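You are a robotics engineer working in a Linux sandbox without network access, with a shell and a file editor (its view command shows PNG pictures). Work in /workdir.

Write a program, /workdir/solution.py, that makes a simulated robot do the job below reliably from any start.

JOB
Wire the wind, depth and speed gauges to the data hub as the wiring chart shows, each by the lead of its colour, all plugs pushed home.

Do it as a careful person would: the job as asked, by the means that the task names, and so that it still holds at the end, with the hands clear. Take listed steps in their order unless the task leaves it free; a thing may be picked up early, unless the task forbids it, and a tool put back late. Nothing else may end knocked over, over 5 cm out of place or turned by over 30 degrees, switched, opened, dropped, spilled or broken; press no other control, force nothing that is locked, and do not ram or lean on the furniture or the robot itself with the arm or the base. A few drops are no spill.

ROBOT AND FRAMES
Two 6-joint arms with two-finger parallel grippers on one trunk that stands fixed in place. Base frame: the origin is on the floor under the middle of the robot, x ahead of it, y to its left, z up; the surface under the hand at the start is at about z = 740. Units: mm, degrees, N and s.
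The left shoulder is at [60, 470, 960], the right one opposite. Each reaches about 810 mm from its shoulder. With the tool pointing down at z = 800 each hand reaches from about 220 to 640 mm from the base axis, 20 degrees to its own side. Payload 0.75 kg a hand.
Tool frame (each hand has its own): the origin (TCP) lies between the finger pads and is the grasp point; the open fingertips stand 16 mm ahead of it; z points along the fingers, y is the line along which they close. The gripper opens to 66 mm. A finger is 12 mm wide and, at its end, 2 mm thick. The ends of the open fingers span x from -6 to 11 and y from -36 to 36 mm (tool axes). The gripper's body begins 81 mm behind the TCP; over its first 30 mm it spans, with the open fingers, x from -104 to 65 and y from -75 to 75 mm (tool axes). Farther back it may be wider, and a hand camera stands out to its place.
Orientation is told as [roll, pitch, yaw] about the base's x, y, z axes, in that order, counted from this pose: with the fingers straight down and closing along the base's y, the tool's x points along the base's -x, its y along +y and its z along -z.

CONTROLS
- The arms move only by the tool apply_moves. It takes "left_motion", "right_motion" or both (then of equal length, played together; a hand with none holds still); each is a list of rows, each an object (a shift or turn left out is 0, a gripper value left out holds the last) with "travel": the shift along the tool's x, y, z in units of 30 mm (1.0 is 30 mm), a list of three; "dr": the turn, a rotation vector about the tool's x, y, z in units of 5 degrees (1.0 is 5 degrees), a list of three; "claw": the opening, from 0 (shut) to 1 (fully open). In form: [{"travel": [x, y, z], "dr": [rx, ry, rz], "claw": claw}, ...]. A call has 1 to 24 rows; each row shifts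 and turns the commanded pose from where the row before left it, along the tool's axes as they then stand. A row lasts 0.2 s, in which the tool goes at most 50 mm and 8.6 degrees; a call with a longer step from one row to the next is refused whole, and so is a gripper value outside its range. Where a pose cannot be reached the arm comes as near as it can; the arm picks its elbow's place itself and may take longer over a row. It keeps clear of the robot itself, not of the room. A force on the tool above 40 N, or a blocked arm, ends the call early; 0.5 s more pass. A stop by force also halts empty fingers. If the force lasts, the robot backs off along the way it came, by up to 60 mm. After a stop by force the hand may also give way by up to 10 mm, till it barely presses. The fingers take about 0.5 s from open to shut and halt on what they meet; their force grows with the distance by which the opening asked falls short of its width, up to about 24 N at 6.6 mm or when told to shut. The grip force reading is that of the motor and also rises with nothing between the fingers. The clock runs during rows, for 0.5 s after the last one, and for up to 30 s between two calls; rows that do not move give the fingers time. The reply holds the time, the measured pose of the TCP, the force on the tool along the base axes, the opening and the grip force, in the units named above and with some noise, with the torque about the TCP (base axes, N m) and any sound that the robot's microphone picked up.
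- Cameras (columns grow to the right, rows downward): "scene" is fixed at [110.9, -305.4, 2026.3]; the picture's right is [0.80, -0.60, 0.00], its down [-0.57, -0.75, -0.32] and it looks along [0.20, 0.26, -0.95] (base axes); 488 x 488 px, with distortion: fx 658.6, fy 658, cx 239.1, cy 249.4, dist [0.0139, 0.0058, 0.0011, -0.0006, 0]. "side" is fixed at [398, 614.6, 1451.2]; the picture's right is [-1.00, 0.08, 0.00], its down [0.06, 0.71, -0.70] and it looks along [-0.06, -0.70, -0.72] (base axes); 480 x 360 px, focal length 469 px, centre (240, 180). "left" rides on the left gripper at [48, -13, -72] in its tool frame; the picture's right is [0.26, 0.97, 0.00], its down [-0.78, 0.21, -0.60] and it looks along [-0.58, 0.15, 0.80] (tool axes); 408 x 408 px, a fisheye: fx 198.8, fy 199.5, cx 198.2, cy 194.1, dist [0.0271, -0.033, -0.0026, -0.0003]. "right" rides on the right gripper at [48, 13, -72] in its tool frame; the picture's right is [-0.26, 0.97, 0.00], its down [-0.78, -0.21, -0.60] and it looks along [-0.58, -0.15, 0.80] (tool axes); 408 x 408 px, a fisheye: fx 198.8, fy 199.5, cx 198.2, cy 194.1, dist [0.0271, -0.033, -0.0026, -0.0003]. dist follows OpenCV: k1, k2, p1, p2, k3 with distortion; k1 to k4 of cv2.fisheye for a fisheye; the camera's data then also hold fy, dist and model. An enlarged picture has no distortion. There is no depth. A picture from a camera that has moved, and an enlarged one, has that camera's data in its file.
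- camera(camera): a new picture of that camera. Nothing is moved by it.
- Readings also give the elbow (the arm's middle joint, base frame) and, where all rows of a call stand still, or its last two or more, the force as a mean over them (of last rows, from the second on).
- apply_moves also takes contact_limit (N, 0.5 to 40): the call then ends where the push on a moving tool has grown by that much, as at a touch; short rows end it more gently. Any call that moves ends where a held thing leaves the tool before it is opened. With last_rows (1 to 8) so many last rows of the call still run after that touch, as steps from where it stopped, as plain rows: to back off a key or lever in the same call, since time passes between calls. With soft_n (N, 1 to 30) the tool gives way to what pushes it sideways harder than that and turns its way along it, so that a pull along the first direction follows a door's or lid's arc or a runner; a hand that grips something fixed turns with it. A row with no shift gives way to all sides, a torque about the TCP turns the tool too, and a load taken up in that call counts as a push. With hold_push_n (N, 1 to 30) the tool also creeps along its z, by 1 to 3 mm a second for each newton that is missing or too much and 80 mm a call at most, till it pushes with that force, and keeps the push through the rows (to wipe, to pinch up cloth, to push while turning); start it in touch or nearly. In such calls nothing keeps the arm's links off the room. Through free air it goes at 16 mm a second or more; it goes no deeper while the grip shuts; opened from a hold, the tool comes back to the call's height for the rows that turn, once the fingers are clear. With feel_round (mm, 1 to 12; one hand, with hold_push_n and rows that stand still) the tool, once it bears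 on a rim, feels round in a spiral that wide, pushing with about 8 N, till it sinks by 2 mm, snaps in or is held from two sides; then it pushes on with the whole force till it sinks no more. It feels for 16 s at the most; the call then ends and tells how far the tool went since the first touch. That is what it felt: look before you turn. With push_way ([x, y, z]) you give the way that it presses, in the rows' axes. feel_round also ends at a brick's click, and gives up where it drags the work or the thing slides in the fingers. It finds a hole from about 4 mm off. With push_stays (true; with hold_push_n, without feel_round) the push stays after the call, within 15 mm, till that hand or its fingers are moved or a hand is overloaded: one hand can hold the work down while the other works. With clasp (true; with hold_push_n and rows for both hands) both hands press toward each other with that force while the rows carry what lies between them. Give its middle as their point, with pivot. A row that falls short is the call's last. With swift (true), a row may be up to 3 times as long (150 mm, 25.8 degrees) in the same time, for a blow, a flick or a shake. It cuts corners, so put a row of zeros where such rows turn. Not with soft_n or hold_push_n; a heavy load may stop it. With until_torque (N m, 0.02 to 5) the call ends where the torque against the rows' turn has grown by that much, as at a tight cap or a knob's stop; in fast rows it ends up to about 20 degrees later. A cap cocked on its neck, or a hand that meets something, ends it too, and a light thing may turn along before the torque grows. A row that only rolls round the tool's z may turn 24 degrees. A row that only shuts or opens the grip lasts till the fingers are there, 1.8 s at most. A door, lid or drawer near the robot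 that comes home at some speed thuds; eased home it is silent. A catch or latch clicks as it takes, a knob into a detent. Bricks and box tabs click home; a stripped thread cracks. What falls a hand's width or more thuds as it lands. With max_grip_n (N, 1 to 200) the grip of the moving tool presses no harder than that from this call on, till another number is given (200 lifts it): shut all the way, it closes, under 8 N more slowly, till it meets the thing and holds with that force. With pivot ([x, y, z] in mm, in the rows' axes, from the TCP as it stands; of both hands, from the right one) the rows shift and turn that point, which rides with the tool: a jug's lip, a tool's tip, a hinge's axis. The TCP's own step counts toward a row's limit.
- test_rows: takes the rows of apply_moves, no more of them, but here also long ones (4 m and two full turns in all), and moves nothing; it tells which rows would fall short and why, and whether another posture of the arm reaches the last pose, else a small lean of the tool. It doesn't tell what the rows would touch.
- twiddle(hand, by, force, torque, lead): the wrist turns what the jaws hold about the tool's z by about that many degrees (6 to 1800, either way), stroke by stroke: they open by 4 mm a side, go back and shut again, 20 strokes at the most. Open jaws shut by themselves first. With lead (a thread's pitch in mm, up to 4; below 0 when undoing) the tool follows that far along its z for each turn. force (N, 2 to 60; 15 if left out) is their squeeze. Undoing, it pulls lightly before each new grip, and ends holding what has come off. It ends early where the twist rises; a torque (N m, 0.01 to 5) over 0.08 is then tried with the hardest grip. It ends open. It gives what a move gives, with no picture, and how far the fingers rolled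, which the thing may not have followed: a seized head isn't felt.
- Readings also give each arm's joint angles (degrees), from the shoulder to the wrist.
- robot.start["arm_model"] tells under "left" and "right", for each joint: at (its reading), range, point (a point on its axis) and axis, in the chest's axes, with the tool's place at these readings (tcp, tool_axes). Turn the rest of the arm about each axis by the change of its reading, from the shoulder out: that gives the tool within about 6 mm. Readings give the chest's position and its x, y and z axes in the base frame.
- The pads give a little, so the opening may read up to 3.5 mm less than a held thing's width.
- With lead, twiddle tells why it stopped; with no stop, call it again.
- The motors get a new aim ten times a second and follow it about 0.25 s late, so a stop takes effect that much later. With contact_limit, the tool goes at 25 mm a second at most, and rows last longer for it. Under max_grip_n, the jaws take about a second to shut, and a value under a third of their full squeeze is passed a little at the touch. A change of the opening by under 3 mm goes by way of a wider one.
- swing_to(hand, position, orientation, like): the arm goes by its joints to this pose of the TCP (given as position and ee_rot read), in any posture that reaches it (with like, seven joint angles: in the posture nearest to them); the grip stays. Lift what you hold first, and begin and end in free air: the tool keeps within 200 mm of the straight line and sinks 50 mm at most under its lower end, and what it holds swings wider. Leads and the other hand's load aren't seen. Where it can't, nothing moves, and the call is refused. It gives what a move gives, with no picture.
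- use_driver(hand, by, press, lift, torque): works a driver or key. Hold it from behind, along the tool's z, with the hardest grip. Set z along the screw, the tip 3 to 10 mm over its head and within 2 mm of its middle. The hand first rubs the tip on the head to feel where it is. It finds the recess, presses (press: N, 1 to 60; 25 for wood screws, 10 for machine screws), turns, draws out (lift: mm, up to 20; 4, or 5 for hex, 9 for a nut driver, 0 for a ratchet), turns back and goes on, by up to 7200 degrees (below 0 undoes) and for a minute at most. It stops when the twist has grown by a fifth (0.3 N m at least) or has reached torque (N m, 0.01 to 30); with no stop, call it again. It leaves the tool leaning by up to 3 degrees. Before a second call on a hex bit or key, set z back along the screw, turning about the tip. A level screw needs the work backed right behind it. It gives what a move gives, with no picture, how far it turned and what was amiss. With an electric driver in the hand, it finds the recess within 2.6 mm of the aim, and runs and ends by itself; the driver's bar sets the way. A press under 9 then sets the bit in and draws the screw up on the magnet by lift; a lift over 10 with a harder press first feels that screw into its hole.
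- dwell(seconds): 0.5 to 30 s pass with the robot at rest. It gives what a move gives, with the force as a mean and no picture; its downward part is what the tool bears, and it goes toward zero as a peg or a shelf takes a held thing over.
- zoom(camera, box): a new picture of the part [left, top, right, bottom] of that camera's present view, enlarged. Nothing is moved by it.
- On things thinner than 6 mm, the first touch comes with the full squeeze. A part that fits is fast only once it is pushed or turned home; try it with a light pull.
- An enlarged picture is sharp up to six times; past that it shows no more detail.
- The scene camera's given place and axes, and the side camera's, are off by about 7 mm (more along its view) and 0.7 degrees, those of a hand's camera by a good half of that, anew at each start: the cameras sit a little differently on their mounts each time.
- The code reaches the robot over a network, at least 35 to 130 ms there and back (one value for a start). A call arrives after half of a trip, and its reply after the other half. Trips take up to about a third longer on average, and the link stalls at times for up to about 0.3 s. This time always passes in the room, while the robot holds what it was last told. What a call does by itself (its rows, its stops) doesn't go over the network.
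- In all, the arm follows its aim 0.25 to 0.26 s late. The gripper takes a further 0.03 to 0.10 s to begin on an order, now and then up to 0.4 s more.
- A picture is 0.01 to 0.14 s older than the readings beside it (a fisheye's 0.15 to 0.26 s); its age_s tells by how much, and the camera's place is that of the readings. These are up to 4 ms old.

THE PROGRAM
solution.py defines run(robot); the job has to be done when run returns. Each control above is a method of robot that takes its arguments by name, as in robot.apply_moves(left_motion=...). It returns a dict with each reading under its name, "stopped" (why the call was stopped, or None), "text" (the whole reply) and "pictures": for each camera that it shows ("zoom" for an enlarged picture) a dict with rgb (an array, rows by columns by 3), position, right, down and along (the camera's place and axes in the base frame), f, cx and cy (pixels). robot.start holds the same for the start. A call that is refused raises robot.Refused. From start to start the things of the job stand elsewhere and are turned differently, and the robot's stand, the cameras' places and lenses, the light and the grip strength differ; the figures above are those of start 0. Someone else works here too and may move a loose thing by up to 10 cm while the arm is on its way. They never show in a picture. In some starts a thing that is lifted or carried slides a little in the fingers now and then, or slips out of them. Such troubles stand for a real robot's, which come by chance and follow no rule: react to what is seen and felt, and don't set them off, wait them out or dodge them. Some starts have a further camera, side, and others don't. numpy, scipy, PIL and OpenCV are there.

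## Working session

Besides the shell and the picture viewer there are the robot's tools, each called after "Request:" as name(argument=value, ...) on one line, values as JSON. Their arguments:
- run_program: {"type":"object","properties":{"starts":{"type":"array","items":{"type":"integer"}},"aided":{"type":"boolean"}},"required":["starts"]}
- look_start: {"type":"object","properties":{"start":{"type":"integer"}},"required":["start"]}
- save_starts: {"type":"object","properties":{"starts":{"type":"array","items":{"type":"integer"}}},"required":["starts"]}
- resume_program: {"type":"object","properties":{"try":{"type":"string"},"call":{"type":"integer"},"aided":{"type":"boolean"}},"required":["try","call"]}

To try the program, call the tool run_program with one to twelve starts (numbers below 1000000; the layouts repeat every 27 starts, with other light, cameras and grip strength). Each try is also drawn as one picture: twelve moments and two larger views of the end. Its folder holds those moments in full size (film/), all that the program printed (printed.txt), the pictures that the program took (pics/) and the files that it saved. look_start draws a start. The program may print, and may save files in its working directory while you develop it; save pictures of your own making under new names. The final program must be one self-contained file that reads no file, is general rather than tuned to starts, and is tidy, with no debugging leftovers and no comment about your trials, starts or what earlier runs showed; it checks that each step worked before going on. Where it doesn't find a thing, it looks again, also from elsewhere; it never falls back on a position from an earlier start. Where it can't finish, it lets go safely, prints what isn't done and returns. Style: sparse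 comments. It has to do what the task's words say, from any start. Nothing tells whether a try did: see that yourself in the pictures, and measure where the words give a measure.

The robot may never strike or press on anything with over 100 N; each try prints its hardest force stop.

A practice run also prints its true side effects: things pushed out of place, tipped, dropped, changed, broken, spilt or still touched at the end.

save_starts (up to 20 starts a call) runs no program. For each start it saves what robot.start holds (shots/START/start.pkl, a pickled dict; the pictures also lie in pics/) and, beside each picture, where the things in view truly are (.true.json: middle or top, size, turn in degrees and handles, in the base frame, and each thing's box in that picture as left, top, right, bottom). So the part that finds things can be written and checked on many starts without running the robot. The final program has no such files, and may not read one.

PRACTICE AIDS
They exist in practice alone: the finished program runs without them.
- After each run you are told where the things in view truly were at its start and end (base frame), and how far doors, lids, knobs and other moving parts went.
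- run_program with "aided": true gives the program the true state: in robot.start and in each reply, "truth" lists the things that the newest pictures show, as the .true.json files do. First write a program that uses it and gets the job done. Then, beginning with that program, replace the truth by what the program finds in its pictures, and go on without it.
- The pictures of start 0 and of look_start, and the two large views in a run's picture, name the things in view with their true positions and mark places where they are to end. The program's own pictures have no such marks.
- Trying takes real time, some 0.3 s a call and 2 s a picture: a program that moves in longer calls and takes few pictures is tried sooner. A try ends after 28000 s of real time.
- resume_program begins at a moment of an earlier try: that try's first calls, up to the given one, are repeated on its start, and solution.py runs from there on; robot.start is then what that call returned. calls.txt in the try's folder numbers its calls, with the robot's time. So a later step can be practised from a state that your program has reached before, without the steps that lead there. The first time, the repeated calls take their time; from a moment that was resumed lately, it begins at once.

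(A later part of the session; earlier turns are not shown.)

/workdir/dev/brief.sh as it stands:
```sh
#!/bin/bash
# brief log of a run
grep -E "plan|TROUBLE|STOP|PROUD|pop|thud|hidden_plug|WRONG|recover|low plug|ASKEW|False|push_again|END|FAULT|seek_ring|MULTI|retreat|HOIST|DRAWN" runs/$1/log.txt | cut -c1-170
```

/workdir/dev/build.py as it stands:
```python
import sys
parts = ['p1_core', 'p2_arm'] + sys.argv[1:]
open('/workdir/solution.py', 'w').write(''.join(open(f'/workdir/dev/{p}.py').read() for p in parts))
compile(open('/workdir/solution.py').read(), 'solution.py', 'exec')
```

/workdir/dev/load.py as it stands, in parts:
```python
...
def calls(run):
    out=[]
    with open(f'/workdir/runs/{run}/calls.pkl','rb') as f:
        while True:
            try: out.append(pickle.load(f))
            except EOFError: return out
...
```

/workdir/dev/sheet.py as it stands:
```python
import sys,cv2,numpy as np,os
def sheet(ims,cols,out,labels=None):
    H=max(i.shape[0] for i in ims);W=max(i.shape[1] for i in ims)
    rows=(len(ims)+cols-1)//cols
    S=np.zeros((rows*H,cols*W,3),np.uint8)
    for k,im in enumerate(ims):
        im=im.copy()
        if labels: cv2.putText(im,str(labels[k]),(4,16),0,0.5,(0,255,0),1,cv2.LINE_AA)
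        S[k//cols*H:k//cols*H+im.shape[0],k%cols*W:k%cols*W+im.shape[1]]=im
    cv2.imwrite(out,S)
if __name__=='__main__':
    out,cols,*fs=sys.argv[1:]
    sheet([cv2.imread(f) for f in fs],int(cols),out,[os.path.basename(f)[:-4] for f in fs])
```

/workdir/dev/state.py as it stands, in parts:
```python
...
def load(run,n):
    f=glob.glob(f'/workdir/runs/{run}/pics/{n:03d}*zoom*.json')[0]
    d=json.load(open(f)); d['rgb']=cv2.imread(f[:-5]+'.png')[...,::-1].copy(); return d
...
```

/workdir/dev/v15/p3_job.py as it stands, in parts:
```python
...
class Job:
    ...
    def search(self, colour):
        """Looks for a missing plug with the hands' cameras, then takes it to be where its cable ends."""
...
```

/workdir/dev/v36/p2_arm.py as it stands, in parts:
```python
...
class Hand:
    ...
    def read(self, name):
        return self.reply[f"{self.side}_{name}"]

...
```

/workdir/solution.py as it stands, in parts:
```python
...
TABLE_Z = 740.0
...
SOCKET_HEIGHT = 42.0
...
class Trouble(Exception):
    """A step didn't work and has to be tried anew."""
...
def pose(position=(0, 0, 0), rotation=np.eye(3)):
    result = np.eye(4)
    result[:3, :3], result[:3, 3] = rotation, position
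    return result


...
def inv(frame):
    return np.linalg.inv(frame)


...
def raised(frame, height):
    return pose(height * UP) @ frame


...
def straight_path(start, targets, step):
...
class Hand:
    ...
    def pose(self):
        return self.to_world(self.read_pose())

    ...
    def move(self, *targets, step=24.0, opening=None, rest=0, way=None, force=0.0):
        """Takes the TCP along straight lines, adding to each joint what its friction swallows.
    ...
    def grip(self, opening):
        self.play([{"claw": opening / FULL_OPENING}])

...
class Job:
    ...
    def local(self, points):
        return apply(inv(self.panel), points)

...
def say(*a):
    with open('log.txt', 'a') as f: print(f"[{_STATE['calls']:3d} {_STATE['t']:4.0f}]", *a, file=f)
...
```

```bash
cd /workdir && python3 - <<'E'
import glob,re
n=0; cross=0; tot=0
for f in sorted(glob.glob('runs/0[34]*/log.txt')):
    if int(f.split('/')[1][:3]) in range(41,45) or int(f.split('/')[1][:3])<30: continue
    L=open(f).read().split('\n'); n+=1
    stock=''; pend=None
    for l in L:
        if 'take_stock' in l:
            stock=l
            if pend:
                m=re.search(pend[0][0]+r':((?:\(-?\d+,-?\d+ h-?\d+\))+)',l)
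                print(f[5:18],pend[1],'=>',m and m[1]); pend=None
        m=re.search(r'plan (\w+) \((-?\d+),(-?\d+) h(-?\d+)\) -> (\S+):(.*)',l)
        if m and 'RELAY' not in l:
            s=re.search(m[1][0]+r':((?:\(-?\d+,-?\d+ h-?\d+\))+)',stock)
            ps=[tuple(map(int,p)) for p in re.findall(r'\((-?\d+),(-?\d+) h(-?\d+)\)',s[1])] if s else []
            if len(ps)==2:
                tot+=1
                me=tuple(map(int,m.groups()[1:4])); o=[p for p in ps if p!=me][0]; y=float(m[5])
                if (o[1]-me[1])*(y-o[1])>0:
                    cross+=1; pend=(m[1],f"{m[1]} {me} -> {y} partner {o} excess {abs(y-o[1]):.0f}")
print(n,tot,cross)
E
```

```text
030_start6/lo blue (-235, -78, 67) -> 137.5 partner (-139, -55, 60) excess 192 => (-112,-66 h-38)
031_start0/lo blue (-277, -1, 90) -> 137.5 partner (-152, 35, 75) excess 102 => (-152,35 h75)(-279,0 h97)
031_start8/lo blue (-196, -256, -15) -> 0.0 partner (-243, -82, 30) excess 82 => None
032_start162/ blue (-243, -40, 98) -> 137.5 partner (-75, -29, 53) excess 166 => (-70,-21 h-7)(-60,131 h15)
032_start20/l blue (-219, -30, 67) -> 137.5 partner (-90, -15, 45) excess 152 => None
033_start8/lo blue (-200, -252, -15) -> 0.0 partner (-246, -88, 22) excess 88 => None
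035_start1002 blue (-234, -21, 68) -> 137.5 partner (-101, -15, 46) excess 152 => (-94,-13 h-7)
035_start1007 blue (-238, -196, -45) -> 0.0 partner (-225, -30, -23) excess 30 => (-148,77 h37)
036_start1019 blue (-260, -37, 83) -> 137.5 partner (-85, -26, 38) excess 164 => (-81,-19 h-7)
036_start1020 blue (-214, -238, -30) -> 0.0 partner (-234, -84, 0) excess 84 => (-166,71 h45)
039_start1025 blue (-234, -58, 60) -> 137.5 partner (-159, -25, 75) excess 162 => (-134,-34 h-45)
039_start1028 blue (-192, -74, -15) -> 0.0 partner (-115, -25, 45) excess 25 => (-96,-49 h15)
039_start1034 blue (-253, -185, -45) -> 0.0 partner (-221, -34, -30) excess 34 => (-239,-139 h-8)(-221,-35 h-23)
046_start1080 blue (-228, -63, 82) -> 137.5 partner (-108, -53, 60) excess 190 => (-94,-43 h-23)
046_start1086 blue (-229, -209, -44) -> 0.0 partner (-216, -57, -22) excess 57 => (-168,-27 h-134)
80 322 15
```

```bash
cd /workdir && mkdir -p dev/v37 && cp dev/p[123]_*.py dev/v37/ && cat > dev/drops.py <<'E'


# ================================================================ DROPS
_rng = np.random.default_rng()
_D = {'n': 0, 'when': set(_rng.permutation(9)[:3] + 1)}
_ca0 = Job.carry
def _ca(j, hand, goal):
    _D['n'] += 1
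    if _D['n'] not in _D['when']:
        return _ca0(j, hand, goal)
    ends = [hand.pose @ j.held, goal]
    height = TABLE_Z + SOCKET_HEIGHT + 30
    stations = [raised(end, max(height - end[2, 3], 0)) for end in ends] + [goal]
    way = list(straight_path(hand.pose, [s @ inv(j.held) for s in stations], 15))
    k = _rng.integers(1, len(way) + 1)
    hand.move(*way[:k], step=16)
    say('FAULT drop at', k, len(way), j.local(hand.pose[:3, 3]))
    hand.grip(26); hand.grip(0)
    raise Trouble('dropped on purpose')
Job.carry = _ca
E
python3 dev/build.py p3_job wrap wrap2 drops && python3 -m py_compile solution.py
```

```text
(no output)
```

Request:
run_program(starts=[1107,1108,1088,1090,1091,1092,1094,1095,1096,1098,1099,1100])

```text
start 1107: the program ran to its end; ended at 521 s after 310 calls; force stops 0; side effects: none; picture: runs/047_start1107/film.png
truly, at the start (base frame, mm): yellow lead middle [297.0, 165.0, 744.0]; yellow plug middle [406.0, 237.0, 748.0], turned -74.0 degrees; yellow plug middle [409.0, 141.0, 748.0], turned -77.0 degrees; red lead middle [295.0, 62.0, 744.0]; red plug middle [407.0, 59.0, 748.0], turned -118.0 degrees; red plug middle [386.0, -33.0, 748.0], turned -118.0 degrees; blue lead middle [332.0, -235.0, 743.0]; blue plug middle [412.0, -157.0, 748.0], turned -58.0 degrees; blue plug middle [462.0, -238.0, 748.0], turned -58.0 degrees; scrap tray middle [320.0, 335.0, 752.0], turned -90.0 degrees; new filter element middle [500.0, 328.0, 776.0], turned -90.0 degrees; red t-shirt middle [365.0, -409.0, 767.0], its own corners (two of the hem, then the upper outer ends) [[393.0, -422.0, 746.0], [404.0, -399.0, 746.0], [354.0, -317.0, 745.0], [458.0, -485.0, 745.0]], the middle of its top edge [351.0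, -453.0, 745.0], 25% lying open; washing basket middle [488.0, -398.0, 765.0], turned -90.0 degrees; yellow t-shirt middle [593.0, -392.0, 778.0], its own corners (two of the hem, then the upper outer ends) [[610.0, -370.0, 745.0], [602.0, -421.0, 746.0], [630.0, -474.0, 745.0], [543.0, -344.0, 745.0]], the middle of its top edge [596.0, -421.0, 811.0], 18% lying open
truly, at the end (base frame, mm): yellow lead middle [412.0, -6.0, 761.0]; yellow plug middle [508.0, 107.0, 782.0], turned -90.0 degrees; yellow plug middle [508.0, -85.0, 782.0], turned -90.0 degrees; red lead middle [416.0, -104.0, 760.0]; red plug middle [508.0, -3.0, 781.0], turned -89.0 degrees; red plug middle [508.0, -185.0, 782.0], turned -90.0 degrees; blue lead middle [402.0, 141.0, 761.0]; blue plug middle [508.0, 190.0, 782.0], turned -90.0 degrees; blue plug middle [508.0, 53.0, 781.0], turned -90.0 degrees; tee bolt middle [419.0, 557.0, 807.0], turned -140.0 degrees; clogged filter element middle [305.0, 535.0, 776.0], turned -90.0 degrees; red t-shirt middle [365.0, -409.0, 767.0], its own corners (two of the hem, then the upper outer ends) [[393.0, -422.0, 746.0], [404.0, -399.0, 746.0], [354.0, -317.0, 745.0], [458.0, -485.0, 745.0]], the middle of its top edge [351.0, -453.0, 745.0], 25% lying open; washing basket middle [488.0, -398.0, 765.0], turned -90.0 degrees; scrap tray middle [320.0, 335.0, 752.0], turned -90.0 degrees; new filter element middle [500.0, 328.0, 776.0], turned -90.0 degrees; filter lid middle [520.0, 662.0, 776.0], turned -90.0 degrees
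Setback: dropped on purpose.
Setback: dropped on purpose.
Setback: the red plug has moved out of reach.
Setback: dropped on purpose.
calls 310 troubles 5

start 1108: the program ran to its end; ended at 559 s after 336 calls; force stops 0; side effects: none; picture: runs/047_start1108/film.png
truly, at the start (base frame, mm): yellow lead middle [342.0, 185.0, 743.0]; yellow plug middle [463.0, 201.0, 748.0], turned -106.0 degrees; yellow plug middle [437.0, 109.0, 748.0], turned -106.0 degrees; red lead middle [293.0, -47.0, 743.0]; red plug middle [388.0, 31.0, 748.0], turned -73.0 degrees; red plug middle [415.0, -61.0, 748.0], turned -73.0 degrees; blue lead middle [276.0, -209.0, 743.0]; blue plug middle [353.0, -112.0, 748.0], turned -61.0 degrees; blue plug middle [399.0, -197.0, 748.0], turned -61.0 degrees; red t-shirt middle [365.0, -409.0, 767.0], its own corners (two of the hem, then the upper outer ends) [[393.0, -422.0, 746.0], [404.0, -399.0, 746.0], [354.0, -317.0, 745.0], [458.0, -485.0, 745.0]], the middle of its top edge [351.0, -453.0, 745.0], 25% lying open; washing basket middle [488.0, -398.0, 765.0], turned -90.0 degrees; scrap tray middle [320.0, 335.0, 752.0], turned -90.0 degrees; new filter element middle [500.0, 328.0, 776.0], turned -90.0 degrees; yellow t-shirt middle [593.0, -392.0, 778.0], its own corners (two of the hem, then the upper outer ends) [[610.0, -370.0, 745.0], [602.0, -421.0, 746.0], [630.0, -474.0, 745.0], [543.0, -344.0, 745.0]], the middle of its top edge [596.0, -421.0, 811.0], 18% lying open
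truly, at the end (base frame, mm): yellow lead middle [405.0, 12.0, 761.0]; yellow plug middle [508.0, 107.0, 782.0], turned -90.0 degrees; yellow plug middle [508.0, -85.0, 782.0], turned -89.0 degrees; red lead middle [404.0, -94.0, 760.0]; red plug middle [508.0, -3.0, 782.0], turned -90.0 degrees; red plug middle [508.0, -185.0, 782.0], turned -90.0 degrees; blue lead middle [399.0, 122.0, 761.0]; blue plug middle [507.0, 190.0, 782.0], turned -90.0 degrees; blue plug middle [508.0, 53.0, 782.0], turned -91.0 degrees; tee bolt middle [419.0, 557.0, 807.0], turned -140.0 degrees; clogged filter element middle [305.0, 535.0, 776.0], turned -90.0 degrees; red t-shirt middle [365.0, -409.0, 767.0], its own corners (two of the hem, then the upper outer ends) [[393.0, -422.0, 746.0], [404.0, -399.0, 746.0], [354.0, -317.0, 745.0], [458.0, -485.0, 745.0]], the middle of its top edge [351.0, -453.0, 745.0], 25% lying open; scrap tray middle [320.0, 335.0, 752.0], turned -90.0 degrees; washing basket middle [488.0, -398.0, 765.0], turned -90.0 degrees; new filter element middle [500.0, 328.0, 776.0], turned -90.0 degrees; filter lid middle [520.0, 662.0, 776.0], turned -90.0 degrees
Setback: dropped on purpose.
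Setback: dropped on purpose.
Setback: dropped on purpose.
calls 336 troubles 3

start 1088: the program ran to its end; ended at 556 s after 348 calls; force stops 1, the hardest at 40 N; side effects: none; picture: runs/047_start1088/film.png
truly, at the start (base frame, mm): yellow lead middle [347.0, 100.0, 743.0]; yellow plug middle [460.0, 148.0, 748.0], turned -90.0 degrees; yellow plug middle [460.0, 52.0, 748.0], turned -90.0 degrees; red lead middle [294.0, 60.0, 744.0]; red plug middle [411.0, 97.0, 748.0], turned -96.0 degrees; red plug middle [402.0, 1.0, 748.0], turned -95.0 degrees; blue lead middle [269.0, -269.0, 743.0]; blue plug middle [348.0, -174.0, 748.0], turned -63.0 degrees; blue plug middle [392.0, -259.0, 748.0], turned -63.0 degrees; scrap tray middle [320.0, 285.0, 752.0], turned -90.0 degrees; new filter element middle [500.0, 278.0, 776.0], turned -90.0 degrees; red t-shirt middle [365.0, -459.0, 767.0], its own corners (two of the hem, then the upper outer ends) [[393.0, -472.0, 746.0], [404.0, -449.0, 746.0], [354.0, -367.0, 745.0], [458.0, -535.0, 745.0]], the middle of its top edge [351.0, -503.0, 745.0], 25% lying open; washing basket middle [488.0, -448.0, 765.0], turned -90.0 degrees
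truly, at the end (base frame, mm): yellow lead middle [405.0, -39.0, 760.0]; yellow plug middle [508.0, 57.0, 782.0], turned -90.0 degrees; yellow plug middle [508.0, -135.0, 782.0], turned -90.0 degrees; red lead middle [403.0, -142.0, 759.0]; red plug middle [508.0, -52.0, 781.0], turned -91.0 degrees; red plug middle [508.0, -235.0, 781.0], turned -90.0 degrees; blue lead middle [399.0, 66.0, 761.0]; blue plug middle [507.0, 139.0, 782.0], turned -89.0 degrees; blue plug middle [508.0, 3.0, 782.0], turned -90.0 degrees; tee bolt middle [419.0, 507.0, 807.0], turned -140.0 degrees; clogged filter element middle [305.0, 485.0, 776.0], turned -90.0 degrees; red t-shirt middle [365.0, -459.0, 767.0], its own corners (two of the hem, then the upper outer ends) [[393.0, -472.0, 746.0], [404.0, -449.0, 746.0], [354.0, -367.0, 745.0], [458.0, -535.0, 745.0]], the middle of its top edge [351.0, -503.0, 745.0], 25% lying open; washing basket middle [488.0, -448.0, 765.0], turned -90.0 degrees; filter lid middle [520.0, 612.0, 776.0], turned -90.0 degrees; scrap tray middle [320.0, 285.0, 752.0], turned -90.0 degrees; feeder arm middle [309.0, 733.0, 773.0], turned -70.0 degrees
Setback: the left hand was stopped: stopped in row 1 (left hand): the force on the tool passed its limit at 40 N (the readings are from after the stop); the commanded pose is now the measured one.
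Setback: dropped on purpose.
Setback: dropped on purpose.
Setback: dropped on purpose.
calls 348 troubles 4

start 1090: the program ran to its end; ended at 518 s after 334 calls; force stops 0; side effects: none; picture: runs/047_start1090/film.png
truly, at the start (base frame, mm): yellow lead middle [285.0, 47.0, 745.0]; yellow plug middle [377.0, 128.0, 748.0], turned -71.0 degrees; yellow plug middle [408.0, 39.0, 748.0], turned -73.0 degrees; red lead middle [295.0, -44.0, 743.0]; red plug middle [413.0, -17.0, 748.0], turned -99.0 degrees; red plug middle [399.0, -111.0, 748.0], turned -101.0 degrees; blue lead middle [300.0, -227.0, 743.0]; blue plug middle [402.0, -159.0, 748.0], turned -79.0 degrees; blue plug middle [420.0, -253.0, 748.0], turned -79.0 degrees; scrap tray middle [320.0, 285.0, 752.0], turned -90.0 degrees; red t-shirt middle [365.0, -459.0, 767.0], its own corners (two of the hem, then the upper outer ends) [[393.0, -472.0, 746.0], [404.0, -449.0, 746.0], [354.0, -367.0, 745.0], [458.0, -535.0, 745.0]], the middle of its top edge [351.0, -503.0, 745.0], 25% lying open; new filter element middle [500.0, 278.0, 776.0], turned -90.0 degrees; washing basket middle [488.0, -448.0, 765.0], turned -90.0 degrees; yellow t-shirt middle [593.0, -442.0, 778.0], its own corners (two of the hem, then the upper outer ends) [[610.0, -420.0, 745.0], [602.0, -471.0, 746.0], [630.0, -524.0, 745.0], [543.0, -394.0, 745.0]], the middle of its top edge [596.0, -471.0, 811.0], 18% lying open
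truly, at the end (base frame, mm): yellow lead middle [405.0, -38.0, 760.0]; yellow plug middle [508.0, 57.0, 782.0], turned -90.0 degrees; yellow plug middle [508.0, -135.0, 781.0], turned -91.0 degrees; red lead middle [403.0, -143.0, 760.0]; red plug middle [508.0, -53.0, 782.0], turned -90.0 degrees; red plug middle [507.0, -235.0, 781.0], turned -90.0 degrees; blue lead middle [399.0, 71.0, 760.0]; blue plug middle [508.0, 140.0, 782.0], turned -90.0 degrees; blue plug middle [507.0, 3.0, 781.0], turned -90.0 degrees; tee bolt middle [419.0, 507.0, 807.0], turned -140.0 degrees; clogged filter element middle [305.0, 485.0, 776.0], turned -90.0 degrees; red t-shirt middle [365.0, -459.0, 767.0], its own corners (two of the hem, then the upper outer ends) [[393.0, -472.0, 746.0], [404.0, -449.0, 746.0], [354.0, -367.0, 745.0], [458.0, -535.0, 745.0]], the middle of its top edge [351.0, -503.0, 745.0], 25% lying open; washing basket middle [488.0, -448.0, 765.0], turned -90.0 degrees; scrap tray middle [320.0, 285.0, 752.0], turned -90.0 degrees; new filter element middle [500.0, 278.0, 776.0], turned -90.0 degrees; filter lid middle [520.0, 612.0, 776.0], turned -90.0 degrees
Setback: dropped on purpose.
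Setback: dropped on purpose.
Setback: dropped on purpose.
calls 334 troubles 3

start 1091: the program ran to its end; ended at 929 s after 578 calls; force stops 2, the hardest at 40 N; side effects: none; picture: runs/047_start1091/film.png
truly, at the start (base frame, mm): yellow lead middle [329.0, 75.0, 744.0]; yellow plug middle [449.0, 102.0, 748.0], turned -104.0 degrees; yellow plug middle [430.0, 6.0, 748.0], turned -95.0 degrees; red lead middle [292.0, -23.0, 743.0]; red plug middle [388.0, 58.0, 748.0], turned -73.0 degrees; red plug middle [411.0, -36.0, 748.0], turned -75.0 degrees; blue lead middle [253.0, -178.0, 743.0]; blue plug middle [342.0, -93.0, 748.0], turned -69.0 degrees; blue plug middle [376.0, -183.0, 748.0], turned -69.0 degrees; scrap tray middle [320.0, 335.0, 752.0], turned -90.0 degrees; new filter element middle [500.0, 328.0, 776.0], turned -90.0 degrees
truly, at the end (base frame, mm): yellow lead middle [439.0, -10.0, 769.0]; yellow plug middle [508.0, 107.0, 782.0], turned -89.0 degrees; yellow plug middle [507.0, -85.0, 781.0], turned -90.0 degrees; red lead middle [444.0, -66.0, 768.0]; red plug middle [508.0, -3.0, 782.0], turned 91.0 degrees; red plug middle [508.0, -184.0, 782.0], turned 89.0 degrees; blue lead middle [436.0, 66.0, 762.0]; blue plug middle [508.0, 189.0, 781.0], turned -88.0 degrees; blue plug middle [507.0, 52.0, 783.0], turned -90.0 degrees; tee bolt middle [419.0, 557.0, 807.0], turned -140.0 degrees; clogged filter element middle [305.0, 535.0, 776.0], turned -90.0 degrees; red t-shirt middle [365.0, -409.0, 767.0], its own corners (two of the hem, then the upper outer ends) [[393.0, -422.0, 746.0], [404.0, -399.0, 746.0], [354.0, -317.0, 745.0], [458.0, -485.0, 745.0]], the middle of its top edge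 [351.0, -453.0, 745.0], 25% lying open; scrap tray middle [320.0, 335.0, 752.0], turned -90.0 degrees; washing basket middle [488.0, -398.0, 765.0], turned -90.0 degrees; new filter element middle [500.0, 328.0, 776.0], turned -90.0 degrees; filter lid middle [520.0, 662.0, 776.0], turned -90.0 degrees
Setback: dropped on purpose.
Setback: the left hand was stopped: stopped in row 1 (left hand): the held thing left the tool; the commanded pose is now the measured one.
Setback: dropped on purpose.
Setback: dropped on purpose.
Setback: the left hand was stopped: stopped in row 6 (left hand): the force on the tool passed its limit at 40 N (the readings are from after the stop); the commanded pose is now the measured one.
Setback: the left hand was stopped: stopped in row 2 (left hand): the force on the tool passed its limit at 40 N (the readings are from after the stop); the commanded pose is now the measured one.
calls 578 troubles 5

start 1092: the program ran to its end; ended at 588 s after 363 calls; force stops 0; side effects: none; picture: runs/047_start1092/film.png
truly, at the start (base frame, mm): yellow lead middle [296.0, 199.0, 743.0]; yellow plug middle [419.0, 192.0, 748.0], turned -116.0 degrees; yellow plug middle [377.0, 106.0, 748.0], turned -116.0 degrees; red lead middle [309.0, 52.0, 743.0]; red plug middle [432.0, 49.0, 748.0], turned -108.0 degrees; red plug middle [403.0, -7.0, 748.0], turned -98.0 degrees; blue lead middle [307.0, -69.0, 743.0]; blue plug middle [428.0, -102.0, 748.0], turned -123.0 degrees; blue plug middle [366.0, -174.0, 748.0], turned -128.0 degrees; scrap tray middle [320.0, 335.0, 752.0], turned -90.0 degrees; red t-shirt middle [365.0, -409.0, 767.0], its own corners (two of the hem, then the upper outer ends) [[393.0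, -422.0, 746.0], [404.0, -399.0, 746.0], [354.0, -317.0, 745.0], [458.0, -485.0, 745.0]], the middle of its top edge [351.0, -453.0, 745.0], 25% lying open; new filter element middle [500.0, 328.0, 776.0], turned -90.0 degrees; washing basket middle [488.0, -398.0, 765.0], turned -90.0 degrees
truly, at the end (base frame, mm): yellow lead middle [405.0, 12.0, 761.0]; yellow plug middle [508.0, 107.0, 781.0], turned -90.0 degrees; yellow plug middle [508.0, -85.0, 782.0], turned -91.0 degrees; red lead middle [403.0, -93.0, 761.0]; red plug middle [507.0, -3.0, 783.0], turned -90.0 degrees; red plug middle [508.0, -185.0, 782.0], turned -90.0 degrees; blue lead middle [399.0, 120.0, 761.0]; blue plug middle [507.0, 190.0, 782.0], turned -90.0 degrees; blue plug middle [508.0, 52.0, 782.0], turned -89.0 degrees; clogged filter element middle [305.0, 535.0, 776.0], turned -90.0 degrees; red t-shirt middle [365.0, -409.0, 767.0], its own corners (two of the hem, then the upper outer ends) [[393.0, -422.0, 746.0], [404.0, -399.0, 746.0], [354.0, -317.0, 745.0], [458.0, -485.0, 745.0]], the middle of its top edge [351.0, -453.0, 745.0], 25% lying open; scrap tray middle [320.0, 335.0, 752.0], turned -90.0 degrees; washing basket middle [488.0, -398.0, 765.0], turned -90.0 degrees; new filter element middle [500.0, 328.0, 776.0], turned -90.0 degrees; filter lid middle [520.0, 662.0, 776.0], turned -90.0 degrees; yellow t-shirt middle [593.0, -392.0, 778.0], its own corners (two of the hem, then the upper outer ends) [[610.0, -370.0, 745.0], [602.0, -421.0, 746.0], [630.0, -474.0, 745.0], [543.0, -344.0, 745.0]], the middle of its top edge [596.0, -421.0, 811.0], 18% lying open
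Setback: dropped on purpose.
Setback: dropped on purpose.
Setback: dropped on purpose.
Setback: the right hand was stopped: stopped in row 2 (right hand): the held thing left the tool; the commanded pose is now the measured one.
calls 363 troubles 4

start 1094: the program ran to its end; ended at 633 s after 393 calls; force stops 0; side effects: none; picture: runs/047_start1094/film.png
truly, at the start (base frame, mm): yellow lead middle [300.0, 192.0, 743.0]; yellow plug middle [419.0, 222.0, 748.0], turned -99.0 degrees; yellow plug middle [404.0, 127.0, 748.0], turned -99.0 degrees; red lead middle [292.0, 28.0, 743.0]; red plug middle [412.0, 56.0, 748.0], turned -100.0 degrees; red plug middle [395.0, -39.0, 748.0], turned -100.0 degrees; blue lead middle [266.0, -185.0, 743.0]; blue plug middle [351.0, -97.0, 748.0], turned -67.0 degrees; blue plug middle [388.0, -185.0, 748.0], turned -67.0 degrees; scrap tray middle [320.0, 335.0, 752.0], turned -90.0 degrees; new filter element middle [500.0, 328.0, 776.0], turned -90.0 degrees; red t-shirt middle [365.0, -409.0, 767.0], its own corners (two of the hem, then the upper outer ends) [[393.0, -422.0, 746.0], [404.0, -399.0, 746.0], [354.0, -317.0, 745.0], [458.0, -485.0, 745.0]], the middle of its top edge [351.0, -453.0, 745.0], 25% lying open; washing basket middle [488.0, -398.0, 765.0], turned -90.0 degrees; wiring chart middle [723.0, 43.0, 873.0], turned -91.0 degrees
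truly, at the end (base frame, mm): yellow lead middle [405.0, 11.0, 761.0]; yellow plug middle [508.0, 108.0, 782.0], turned -90.0 degrees; yellow plug middle [508.0, -85.0, 782.0], turned -90.0 degrees; red lead middle [403.0, -94.0, 760.0]; red plug middle [508.0, -3.0, 782.0], turned -90.0 degrees; red plug middle [508.0, -185.0, 782.0], turned -90.0 degrees; blue lead middle [399.0, 119.0, 762.0]; blue plug middle [508.0, 190.0, 782.0], turned -90.0 degrees; blue plug middle [508.0, 52.0, 783.0], turned -88.0 degrees; tee bolt middle [419.0, 557.0, 807.0], turned -140.0 degrees; clogged filter element middle [305.0, 535.0, 776.0], turned -90.0 degrees; red t-shirt middle [365.0, -409.0, 767.0], its own corners (two of the hem, then the upper outer ends) [[393.0, -422.0, 746.0], [404.0, -399.0, 746.0], [354.0, -317.0, 745.0], [458.0, -485.0, 745.0]], the middle of its top edge [351.0, -453.0, 745.0], 25% lying open; scrap tray middle [320.0, 335.0, 752.0], turned -90.0 degrees; new filter element middle [500.0, 328.0, 776.0], turned -90.0 degrees; washing basket middle [488.0, -398.0, 765.0], turned -90.0 degrees; filter lid middle [520.0, 662.0, 776.0], turned -90.0 degrees
Setback: dropped on purpose.
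Setback: dropped on purpose.
Setback: dropped on purpose.
calls 393 troubles 3

start 1095: the program ran to its end; ended at 523 s after 319 calls; force stops 0; side effects: none; picture: runs/047_start1095/film.png
truly, at the start (base frame, mm): yellow lead middle [301.0, 51.0, 743.0]; yellow plug middle [381.0, 144.0, 748.0], turned -64.0 degrees; yellow plug middle [423.0, 58.0, 748.0], turned -64.0 degrees; red lead middle [341.0, -84.0, 743.0]; red plug middle [449.0, -24.0, 748.0], turned -84.0 degrees; red plug middle [459.0, -120.0, 748.0], turned -84.0 degrees; blue lead middle [285.0, -191.0, 743.0]; blue plug middle [406.0, -168.0, 748.0], turned -102.0 degrees; blue plug middle [386.0, -261.0, 748.0], turned -102.0 degrees; scrap tray middle [320.0, 285.0, 752.0], turned -90.0 degrees; new filter element middle [500.0, 278.0, 776.0], turned -90.0 degrees; wiring chart middle [724.0, -79.0, 873.0], turned -92.0 degrees
truly, at the end (base frame, mm): yellow lead middle [405.0, -38.0, 760.0]; yellow plug middle [508.0, 58.0, 781.0], turned -90.0 degrees; yellow plug middle [508.0, -135.0, 782.0], turned -90.0 degrees; red lead middle [404.0, -144.0, 761.0]; red plug middle [508.0, -52.0, 782.0], turned -90.0 degrees; red plug middle [508.0, -235.0, 783.0], turned -90.0 degrees; blue lead middle [399.0, 71.0, 760.0]; blue plug middle [507.0, 140.0, 781.0], turned -90.0 degrees; blue plug middle [507.0, 2.0, 781.0], turned -88.0 degrees; clogged filter element middle [305.0, 485.0, 776.0], turned -90.0 degrees; red t-shirt middle [365.0, -459.0, 767.0], its own corners (two of the hem, then the upper outer ends) [[393.0, -472.0, 746.0], [404.0, -449.0, 746.0], [354.0, -367.0, 745.0], [458.0, -534.0, 745.0]], the middle of its top edge [351.0, -502.0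, 745.0], 25% lying open; washing basket middle [488.0, -448.0, 765.0], turned -90.0 degrees; filter lid middle [520.0, 612.0, 776.0], turned -90.0 degrees; scrap tray middle [320.0, 285.0, 752.0], turned -90.0 degrees; feeder arm middle [309.0, 733.0, 773.0], turned -70.0 degrees; yellow t-shirt middle [593.0, -441.0, 778.0], its own corners (two of the hem, then the upper outer ends) [[610.0, -419.0, 745.0], [602.0, -471.0, 746.0], [630.0, -524.0, 745.0], [543.0, -394.0, 745.0]], the middle of its top edge [596.0, -471.0, 811.0], 18% lying open
Setback: dropped on purpose.
Setback: dropped on purpose.
Setback: dropped on purpose.
calls 319 troubles 3

start 1096: the program ran to its end; ended at 566 s after 353 calls; force stops 0; side effects: none; picture: runs/047_start1096/film.png
truly, at the start (base frame, mm): yellow lead middle [326.0, 114.0, 743.0]; yellow plug middle [423.0, 189.0, 748.0], turned -75.0 degrees; yellow plug middle [447.0, 97.0, 748.0], turned -75.0 degrees; red lead middle [334.0, -31.0, 743.0]; red plug middle [433.0, 41.0, 748.0], turned -77.0 degrees; red plug middle [455.0, -53.0, 748.0], turned -77.0 degrees; blue lead middle [345.0, -173.0, 743.0]; blue plug middle [466.0, -195.0, 748.0], turned -123.0 degrees; blue plug middle [413.0, -275.0, 748.0], turned -123.0 degrees; scrap tray middle [320.0, 285.0, 752.0], turned -90.0 degrees; new filter element middle [500.0, 278.0, 776.0], turned -90.0 degrees; red t-shirt middle [365.0, -459.0, 767.0], its own corners (two of the hem, then the upper outer ends) [[393.0, -472.0, 746.0], [404.0, -449.0, 746.0], [354.0, -367.0, 745.0], [458.0, -535.0, 745.0]], the middle of its top edge [351.0, -503.0, 745.0], 25% lying open
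truly, at the end (base frame, mm): yellow lead middle [405.0, -38.0, 760.0]; yellow plug middle [508.0, 57.0, 782.0], turned -90.0 degrees; yellow plug middle [508.0, -135.0, 782.0], turned -90.0 degrees; red lead middle [404.0, -144.0, 761.0]; red plug middle [508.0, -53.0, 782.0], turned -89.0 degrees; red plug middle [508.0, -235.0, 782.0], turned -90.0 degrees; blue lead middle [402.0, 79.0, 769.0]; blue plug middle [508.0, 140.0, 781.0], turned -89.0 degrees; blue plug middle [508.0, 2.0, 781.0], turned 97.0 degrees; clogged filter element middle [305.0, 485.0, 776.0], turned -90.0 degrees; red t-shirt middle [365.0, -459.0, 767.0], its own corners (two of the hem, then the upper outer ends) [[393.0, -472.0, 746.0], [404.0, -449.0, 746.0], [354.0, -367.0, 745.0], [458.0, -535.0, 745.0]], the middle of its top edge [351.0, -503.0, 745.0], 25% lying open; washing basket middle [488.0, -448.0, 765.0], turned -90.0 degrees; scrap tray middle [320.0, 285.0, 752.0], turned -90.0 degrees; filter lid middle [520.0, 612.0, 776.0], turned -90.0 degrees; new filter element middle [500.0, 278.0, 776.0], turned -90.0 degrees; yellow t-shirt middle [593.0, -442.0, 778.0], its own corners (two of the hem, then the upper outer ends) [[610.0, -420.0, 745.0], [602.0, -471.0, 746.0], [630.0, -524.0, 745.0], [543.0, -394.0, 745.0]], the middle of its top edge [596.0, -471.0, 811.0], 18% lying open
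Setback: dropped on purpose.
Setback: dropped on purpose.
Setback: dropped on purpose.
calls 353 troubles 3

start 1098: the program ran to its end; ended at 557 s after 337 calls; force stops 0; side effects: none; picture: runs/047_start1098/film.png
truly, at the start (base frame, mm): yellow lead middle [311.0, 229.0, 743.0]; yellow plug middle [442.0, 229.0, 748.0], turned -123.0 degrees; yellow plug middle [389.0, 149.0, 748.0], turned -123.0 degrees; red lead middle [306.0, -49.0, 743.0]; red plug middle [388.0, 43.0, 748.0], turned -65.0 degrees; red plug middle [429.0, -44.0, 748.0], turned -65.0 degrees; blue lead middle [299.0, -131.0, 745.0]; blue plug middle [416.0, -92.0, 748.0], turned -93.0 degrees; blue plug middle [408.0, -188.0, 748.0], turned -96.0 degrees; scrap tray middle [320.0, 335.0, 752.0], turned -90.0 degrees; new filter element middle [500.0, 328.0, 776.0], turned -90.0 degrees; red t-shirt middle [365.0, -409.0, 767.0], its own corners (two of the hem, then the upper outer ends) [[393.0, -422.0, 746.0], [404.0, -399.0, 746.0], [354.0, -317.0, 745.0], [458.0, -485.0, 745.0]], the middle of its top edge [351.0, -453.0, 745.0], 25% lying open
truly, at the end (base frame, mm): yellow lead middle [407.0, -2.0, 760.0]; yellow plug middle [508.0, 107.0, 782.0], turned -90.0 degrees; yellow plug middle [508.0, -85.0, 782.0], turned -90.0 degrees; red lead middle [403.0, -94.0, 760.0]; red plug middle [508.0, -2.0, 782.0], turned -90.0 degrees; red plug middle [507.0, -185.0, 782.0], turned -90.0 degrees; blue lead middle [399.0, 121.0, 761.0]; blue plug middle [508.0, 190.0, 782.0], turned -90.0 degrees; blue plug middle [508.0, 52.0, 782.0], turned -89.0 degrees; tee bolt middle [419.0, 557.0, 807.0], turned -140.0 degrees; clogged filter element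 middle [305.0, 535.0, 776.0], turned -90.0 degrees; red t-shirt middle [365.0, -409.0, 767.0], its own corners (two of the hem, then the upper outer ends) [[393.0, -422.0, 746.0], [404.0, -399.0, 746.0], [354.0, -317.0, 745.0], [458.0, -485.0, 745.0]], the middle of its top edge [351.0, -453.0, 745.0], 25% lying open; scrap tray middle [320.0, 335.0, 752.0], turned -90.0 degrees; washing basket middle [488.0, -398.0, 765.0], turned -90.0 degrees; new filter element middle [500.0, 328.0, 776.0], turned -90.0 degrees; filter lid middle [520.0, 662.0, 776.0], turned -90.0 degrees
Setback: dropped on purpose.
Setback: dropped on purpose.
Setback: dropped on purpose.
calls 337 troubles 3

start 1099: the program ran to its end; ended at 686 s after 413 calls; force stops 0; side effects: none; picture: runs/047_start1099/film.png
truly, at the start (base frame, mm): yellow lead middle [350.0, 117.0, 743.0]; yellow plug middle [456.0, 179.0, 748.0], turned -83.0 degrees; yellow plug middle [468.0, 84.0, 748.0], turned -83.0 degrees; red lead middle [332.0, -37.0, 743.0]; red plug middle [428.0, 39.0, 748.0], turned -75.0 degrees; red plug middle [454.0, -54.0, 748.0], turned -75.0 degrees; blue lead middle [253.0, -53.0, 744.0]; blue plug middle [371.0, -23.0, 748.0], turned -97.0 degrees; blue plug middle [358.0, -117.0, 748.0], turned -99.0 degrees; scrap tray middle [320.0, 335.0, 752.0], turned -90.0 degrees; red t-shirt middle [365.0, -409.0, 767.0], its own corners (two of the hem, then the upper outer ends) [[393.0, -422.0, 746.0], [404.0, -399.0, 746.0], [354.0, -317.0, 745.0], [458.0, -485.0, 745.0]], the middle of its top edge [351.0, -453.0, 745.0], 25% lying open; new filter element middle [500.0, 328.0, 776.0], turned -90.0 degrees; washing basket middle [488.0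, -398.0, 765.0], turned -90.0 degrees; yellow t-shirt middle [593.0, -392.0, 778.0], its own corners (two of the hem, then the upper outer ends) [[610.0, -370.0, 745.0], [602.0, -421.0, 746.0], [630.0, -474.0, 745.0], [543.0, -344.0, 745.0]], the middle of its top edge [596.0, -421.0, 811.0], 18% lying open
truly, at the end (base frame, mm): yellow lead middle [405.0, 10.0, 761.0]; yellow plug middle [508.0, 107.0, 782.0], turned -89.0 degrees; yellow plug middle [508.0, -85.0, 782.0], turned -90.0 degrees; red lead middle [404.0, -93.0, 760.0]; red plug middle [508.0, -3.0, 782.0], turned -90.0 degrees; red plug middle [508.0, -185.0, 782.0], turned -90.0 degrees; blue lead middle [399.0, 115.0, 766.0]; blue plug middle [507.0, 190.0, 781.0], turned -90.0 degrees; blue plug middle [508.0, 52.0, 782.0], turned 93.0 degrees; clogged filter element middle [305.0, 535.0, 776.0], turned -90.0 degrees; red t-shirt middle [365.0, -409.0, 767.0], its own corners (two of the hem, then the upper outer ends) [[393.0, -422.0, 746.0], [404.0, -399.0, 746.0], [354.0, -317.0, 745.0], [458.0, -485.0, 745.0]], the middle of its top edge [351.0, -453.0, 745.0], 25% lying open; scrap tray middle [320.0, 335.0, 752.0], turned -90.0 degrees; washing basket middle [488.0, -398.0, 765.0], turned -90.0 degrees; new filter element middle [500.0, 328.0, 776.0], turned -90.0 degrees; filter lid middle [520.0, 662.0, 776.0], turned -90.0 degrees; yellow t-shirt middle [593.0, -392.0, 778.0], its own corners (two of the hem, then the upper outer ends) [[610.0, -370.0, 745.0], [602.0, -421.0, 746.0], [630.0, -474.0, 745.0], [543.0, -344.0, 745.0]], the middle of its top edge [596.0, -421.0, 811.0], 18% lying open
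Setback: dropped on purpose.
Setback: dropped on purpose.
Setback: dropped on purpose.
calls 413 troubles 3

start 1100: the program ran to its end; ended at 538 s after 326 calls; force stops 0; side effects: none; picture: runs/047_start1100/film.png
truly, at the start (base frame, mm): yellow lead middle [307.0, 203.0, 743.0]; yellow plug middle [423.0, 240.0, 748.0], turned -91.0 degrees; yellow plug middle [418.0, 152.0, 748.0], turned -95.0 degrees; red lead middle [326.0, 80.0, 743.0]; red plug middle [451.0, 76.0, 748.0], turned -109.0 degrees; red plug middle [408.0, -9.0, 748.0], turned -115.0 degrees; blue lead middle [353.0, -138.0, 743.0]; blue plug middle [475.0, -155.0, 748.0], turned -121.0 degrees; blue plug middle [426.0, -238.0, 748.0], turned -121.0 degrees; scrap tray middle [320.0, 335.0, 752.0], turned -90.0 degrees; new filter element middle [500.0, 328.0, 776.0], turned -90.0 degrees; red t-shirt middle [365.0, -409.0, 767.0], its own corners (two of the hem, then the upper outer ends) [[393.0, -422.0, 746.0], [404.0, -399.0, 746.0], [354.0, -317.0, 745.0], [458.0, -485.0, 745.0]], the middle of its top edge [351.0, -453.0, 745.0], 25% lying open; washing basket middle [488.0, -398.0, 765.0], turned -90.0 degrees
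truly, at the end (base frame, mm): yellow lead middle [405.0, 11.0, 760.0]; yellow plug middle [508.0, 107.0, 782.0], turned -90.0 degrees; yellow plug middle [508.0, -85.0, 782.0], turned -90.0 degrees; red lead middle [404.0, -96.0, 760.0]; red plug middle [508.0, -3.0, 782.0], turned -88.0 degrees; red plug middle [508.0, -185.0, 782.0], turned -90.0 degrees; blue lead middle [399.0, 121.0, 760.0]; blue plug middle [508.0, 190.0, 782.0], turned -90.0 degrees; blue plug middle [507.0, 52.0, 781.0], turned -89.0 degrees; tee bolt middle [419.0, 557.0, 807.0], turned -140.0 degrees; clogged filter element middle [305.0, 535.0, 776.0], turned -90.0 degrees; red t-shirt middle [365.0, -409.0, 767.0], its own corners (two of the hem, then the upper outer ends) [[393.0, -422.0, 746.0], [404.0, -399.0, 746.0], [354.0, -317.0, 745.0], [458.0, -485.0, 745.0]], the middle of its top edge [351.0, -453.0, 745.0], 25% lying open; scrap tray middle [320.0, 335.0, 752.0], turned -90.0 degrees; washing basket middle [488.0, -398.0, 765.0], turned -90.0 degrees; new filter element middle [500.0, 328.0, 776.0], turned -90.0 degrees; filter lid middle [520.0, 662.0, 776.0], turned -90.0 degrees
Setback: the right hand was stopped: stopped in row 20 (right hand): the held thing left the tool; the commanded pose is now the measured one.
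Setback: dropped on purpose.
Setback: dropped on purpose.
Setback: the right hand was stopped: stopped in row 9 (right hand): the held thing left the tool; the commanded pose is now the measured one.
Setback: dropped on purpose.
calls 326 troubles 5
```

```bash
cd /workdir && grep -B14 -A6 "STOP.*force" runs/047_start1088/log.txt | cut -c1-190; echo; bash dev/brief.sh 047_start1091 | grep -v "plan NONE\|recover\|put_down TR\|plug_in TR"; ls runs/047_start1091/dbg | grep top | tr '\n' ' '
```

```text
[135  223] sight ring 0.67 tip [-9.8  0.2 -2.9] apex [-16.2   0.2  -2.5] pitch 25.8 shift [ -2.5 -16.5  -3.3] tilt [-0.1  1.1 -2.7]
[136  225]       tip [-3.3 -0.   0.3]   [-8.6, -8.8, 2.1]
[137  227]       tip [ 3.4  0.6 -0.7] push  [-11.3, -11.8, 3.9]
[137  227] enter True [0. 0.] [ 3.4  0.6 -0.7]
[138  230]       tip [ 6.8  0.4 -0.9] push 4 [-15.6, -14.0, 2.5]
[139  232]       tip [ 7.3  0.2 -0.9] push 9 [-16.2, -11.9, 1.6]
[140  234]       tip [ 7.9  0.3 -0.5] push 13 [-14.8, -6.8, 0.8]
[141  235]    SOUND heard: snap
[141  235]       tip [12.  -0.   0.2] push 17 [-9.9, -0.6, -1.5]
[142  237] push_home True [12.   0.5  0.1]
[145  240] plug_in 
[148  245] take_stock b:(-246,-174 h-53)(-215,-9 h-23) y:(-65,146 h-0)(-65,50 h7) gaps {-237.5: 0.5, -55.0: 0.0} z2040 0
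[148  245] plan yellow (-65,50 h7) -> -137.5: left pitch 15 RELAY to (-120,-25 h-30)
[153  256] locate [-1.3 -0.4 -1.7] -3
[157  261]    STOP stopped in row 1 (left hand): the force on the tool passed its limit at 40 N (the readings are from after the stop); the commanded pose is now the measured one
[157  261] pick TROUBLE the left hand was stopped: stopped in row 1 (left hand): the force on the tool passed its limit at 40 N (the readings are from after the stop); the commanded pose is 
[160  264] recover 
[163  270] take_stock b:(-246,-174 h-53)(-215,-9 h-23) y:(-65,146 h-0)(-64,50 h7) gaps {-237.5: 0.5, -55.0: 0.0} z2040 0
[163  270] plan yellow (-64,50 h7) -> -137.5: left pitch 15 RELAY to (-120,-25 h-30)
[168  281] locate [-1.7 -1.1 -1.5] -4
[173  287] pick width 15.1

[ 38   50] plan red (-115,-89 h16) -> -237.5: right pitch 15 ASIDE RELAY to (-70,-190 h-14)
[ 49   71] FAULT drop at 5 15 [-104.9 -116.9   39.4]
[ 57   81] plan red (-100,-116 h8) -> -237.5: right pitch 15 ASIDE RELAY to (-70,-190 h-14)
[ 74  112] plan red (-136,5 h16) -> -55.0: left pitch 15 ASIDE RELAY to (-90,200 h61)
[ 91  146] plan blue (-159,-49 h38) -> 137.5: left pitch 15 ASIDE RELAY to (-230,-55 h61)
[102  168]    STOP stopped in row 1 (left hand): the held thing left the tool; the commanded pose is now the measured one
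[108  177] plan blue (-158,-46 h38) -> 137.5: left pitch 15 ASIDE RELAY to (-240,-55 h76)
[126  212] plan yellow (-98,-42 h-22) -> -137.5: left pitch 15 RELAY to (-190,-160 h-59)
[137  234] FAULT drop at 3 17 [-101.5  -48.7   38. ]
[145  244] plan yellow (-89,-42 h-14) -> -137.5: right pitch 25 roll 0
[156  266] FAULT drop at 8 13 [-77.6 -99.3  42.6]
[164  277] plan yellow (-88,-101 h-22) -> -137.5: right pitch 25 roll 0
[192  323] plan yellow (-74,54 h8) -> 55.0: left pitch 25 roll 0
[218  365] plan blue (-148,-234 h1) -> 0.0: right pitch 15 RELAY to (-70,-55 h1)
[236  397] plan blue (-226,-46 h68) -> 137.5: left pitch 25 roll 0
[268  448] plan blue (-30,-25 h16) -> 0.0: left pitch 25 roll 0
[297  495] plan red (-96,-37 h-37) -> -237.5: left pitch 15 RELAY to (-160,-130 h-59)
[302  504]    ASKEW lying 0.79 -> 1.0 moved [ 2.9  1.4 -3.6] turned [11.1 -3.  -0.4]
[316  527] plan red (-155,-111 h-82) -> -237.5: right pitch 16 cost 4 open 25 roll 0
[366  591] plan red (-69,43 h76) -> -55.0: left pitch 16 cost 270 open 22 roll -20
[377  609]    STOP stopped in row 6 (left hand): the force on the tool passed its limit at 40 N (the readings are from after the stop); the commanded pose is now the meas
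[382  616]    SOUND heard: pop
[382  616]    STOP stopped in row 2 (left hand): the force on the tool passed its limit at 40 N (the readings are from after the stop); the commanded pose is now the meas
[388  624] plan yellow (-40,105 h38) -> 55.0: left pitch 15 CABLE41 cost 35 open 16 RELAY to (-180,-23 h43)
[407  658] plan yellow (-178,23 h91) -> 55.0: left pitch 25 roll 0
[457  722] plan red (-69,36 h91) -> -55.0: left pitch 0 cost 250 open 28 RELAY to (-130,65 h91)
[468  742]    SOUND heard: pop
[475  752] plan yellow (-54,85 h23) -> 55.0: left pitch 25 roll 0
[503  797] plan red (-108,54 h113) -> -55.0: left pitch 0 cost 8 open 22 RELAY to (-180,50 h91)
[522  830] plan red (-169,45 h128) -> -55.0: left pitch 0 flip RELAY to (-190,5 h91)
[540  862] plan red (-190,22 h128) -> -55.0: right pitch 25 roll 10
[545  874]    ASKEW lying 0.72 -> 1.0 moved [ 3. -1. -3.] turned [ 1.  -2.2 -0.4]
[554  889]    ASKEW held 0.56 -> 0.89 moved [-0.9 -0.4  0.9] turned [-0.2 -0.4 -1.8]
[557  892]    ASKEW held 0.58 -> 0.93 moved [ 0.  -0.5  0.5] turned [-0.6 -1.3 -1.6]
[578  929] END
top038.png top057.png top074.png top091.png top108.png top126.png top145.png top164.png top192.png top218.png top236.png top268.png top297.png top316.png top344.png top366.png top388.png top407.png top435.png top457.png top475.png top503.png top522.png top540.png top578.png 
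```

```bash
cd /workdir && d=runs/047_start1091/dbg; python3 dev/sheet.py tmp/s.png 3 $d/top074.png $d/top091.png $d/top164.png $d/top192.png $d/top218.png $d/top297.png $d/top366.png $d/top388.png $d/top457.png; python3 - <<'E'
import pickle
f=open('/workdir/runs/047_start1088/calls.pkl','rb'); n=0
while True:
    try: name,kw,r=pickle.load(f)
    except EOFError: break
    n+=1
    if 153<=n<=160 or 168<=n<=173:
        rows=kw.get('left_motion')
        print(n,name,len(rows) if rows else '',r.get('left_position'),r.get('left_ee_rot'),r.get('left_ft_force'),r.get('left_gripper_width'), rows[0] if rows and len(rows)==1 else '')
E
```

```text
153 zoom  None None None None 
154 apply_moves 3 [462.5, 56.4, 774.7] [0.3, -14.9, 7.1] [2.4, -1.9, 3.5] 28.0 
155 apply_moves 5 [461.8, 55.3, 757.5] [0.3, -14.6, 6.0] [-9.0, 10.0, 8.7] 28.6 
156 apply_moves 1 [461.8, 54.9, 757.4] [0.3, -14.5, 5.5] [-4.6, 4.1, 9.6] 29.1 {'travel': [0.021499530961163298, -0.024324375660174268, -0.035511922713214975], 'dr': [0.030602211526771887, 0.01779592568645969, 0.04736291751558738]}
157 apply_moves 1 [462.6, 54.9, 757.5] [0.2, -14.7, 5.5] [1.9, -0.8, 0.0] 20.7 {'claw': 0.0}
158 apply_moves 1 [462.6, 55.0, 757.5] [0.2, -14.7, 5.5] [1.8, -1.6, -0.5] 20.7 {'travel': [0.0, -5.921189464667501e-17, 0.0], 'dr': [2.2257605180617688e-17, -3.484401324153214e-16, -6.999800470611964e-17]}
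159 apply_moves 1 [461.6, 56.5, 757.5] [0.7, -14.5, 5.5] [-6.0, 6.7, 0.4] 27.7 {'claw': 0.42424242424242425}
160 apply_moves 6 [460.0, 57.4, 805.4] [0.9, -14.1, 5.6] [0.1, 0.1, -5.3] 27.7 
168 zoom  None None None None 
169 apply_moves 3 [463.6, 54.4, 774.7] [0.3, -14.7, 5.0] [0.2, -0.5, 2.3] 27.7 
170 apply_moves 5 [462.1, 54.6, 757.3] [0.3, -14.4, 4.5] [-2.6, 1.6, 8.0] 28.0 
171 apply_moves 1 [462.1, 54.5, 757.3] [0.3, -14.5, 4.6] [-0.1, -1.2, 6.9] 28.3 {'travel': [0.042328496276900295, -0.027365631220981377, -0.02931818387808865], 'dr': [0.0221340299294625, 0.05864631253758522, 0.009096712431825103]}
172 apply_moves 1 [462.2, 55.1, 757.3] [0.6, -14.5, 4.1] [-4.0, 6.6, 7.2] 15.1 {'claw': 0.0}
173 apply_moves 6 [461.4, 55.4, 785.4] [0.3, -14.4, 4.4] [9.8, -10.7, -4.9] 15.1 
```

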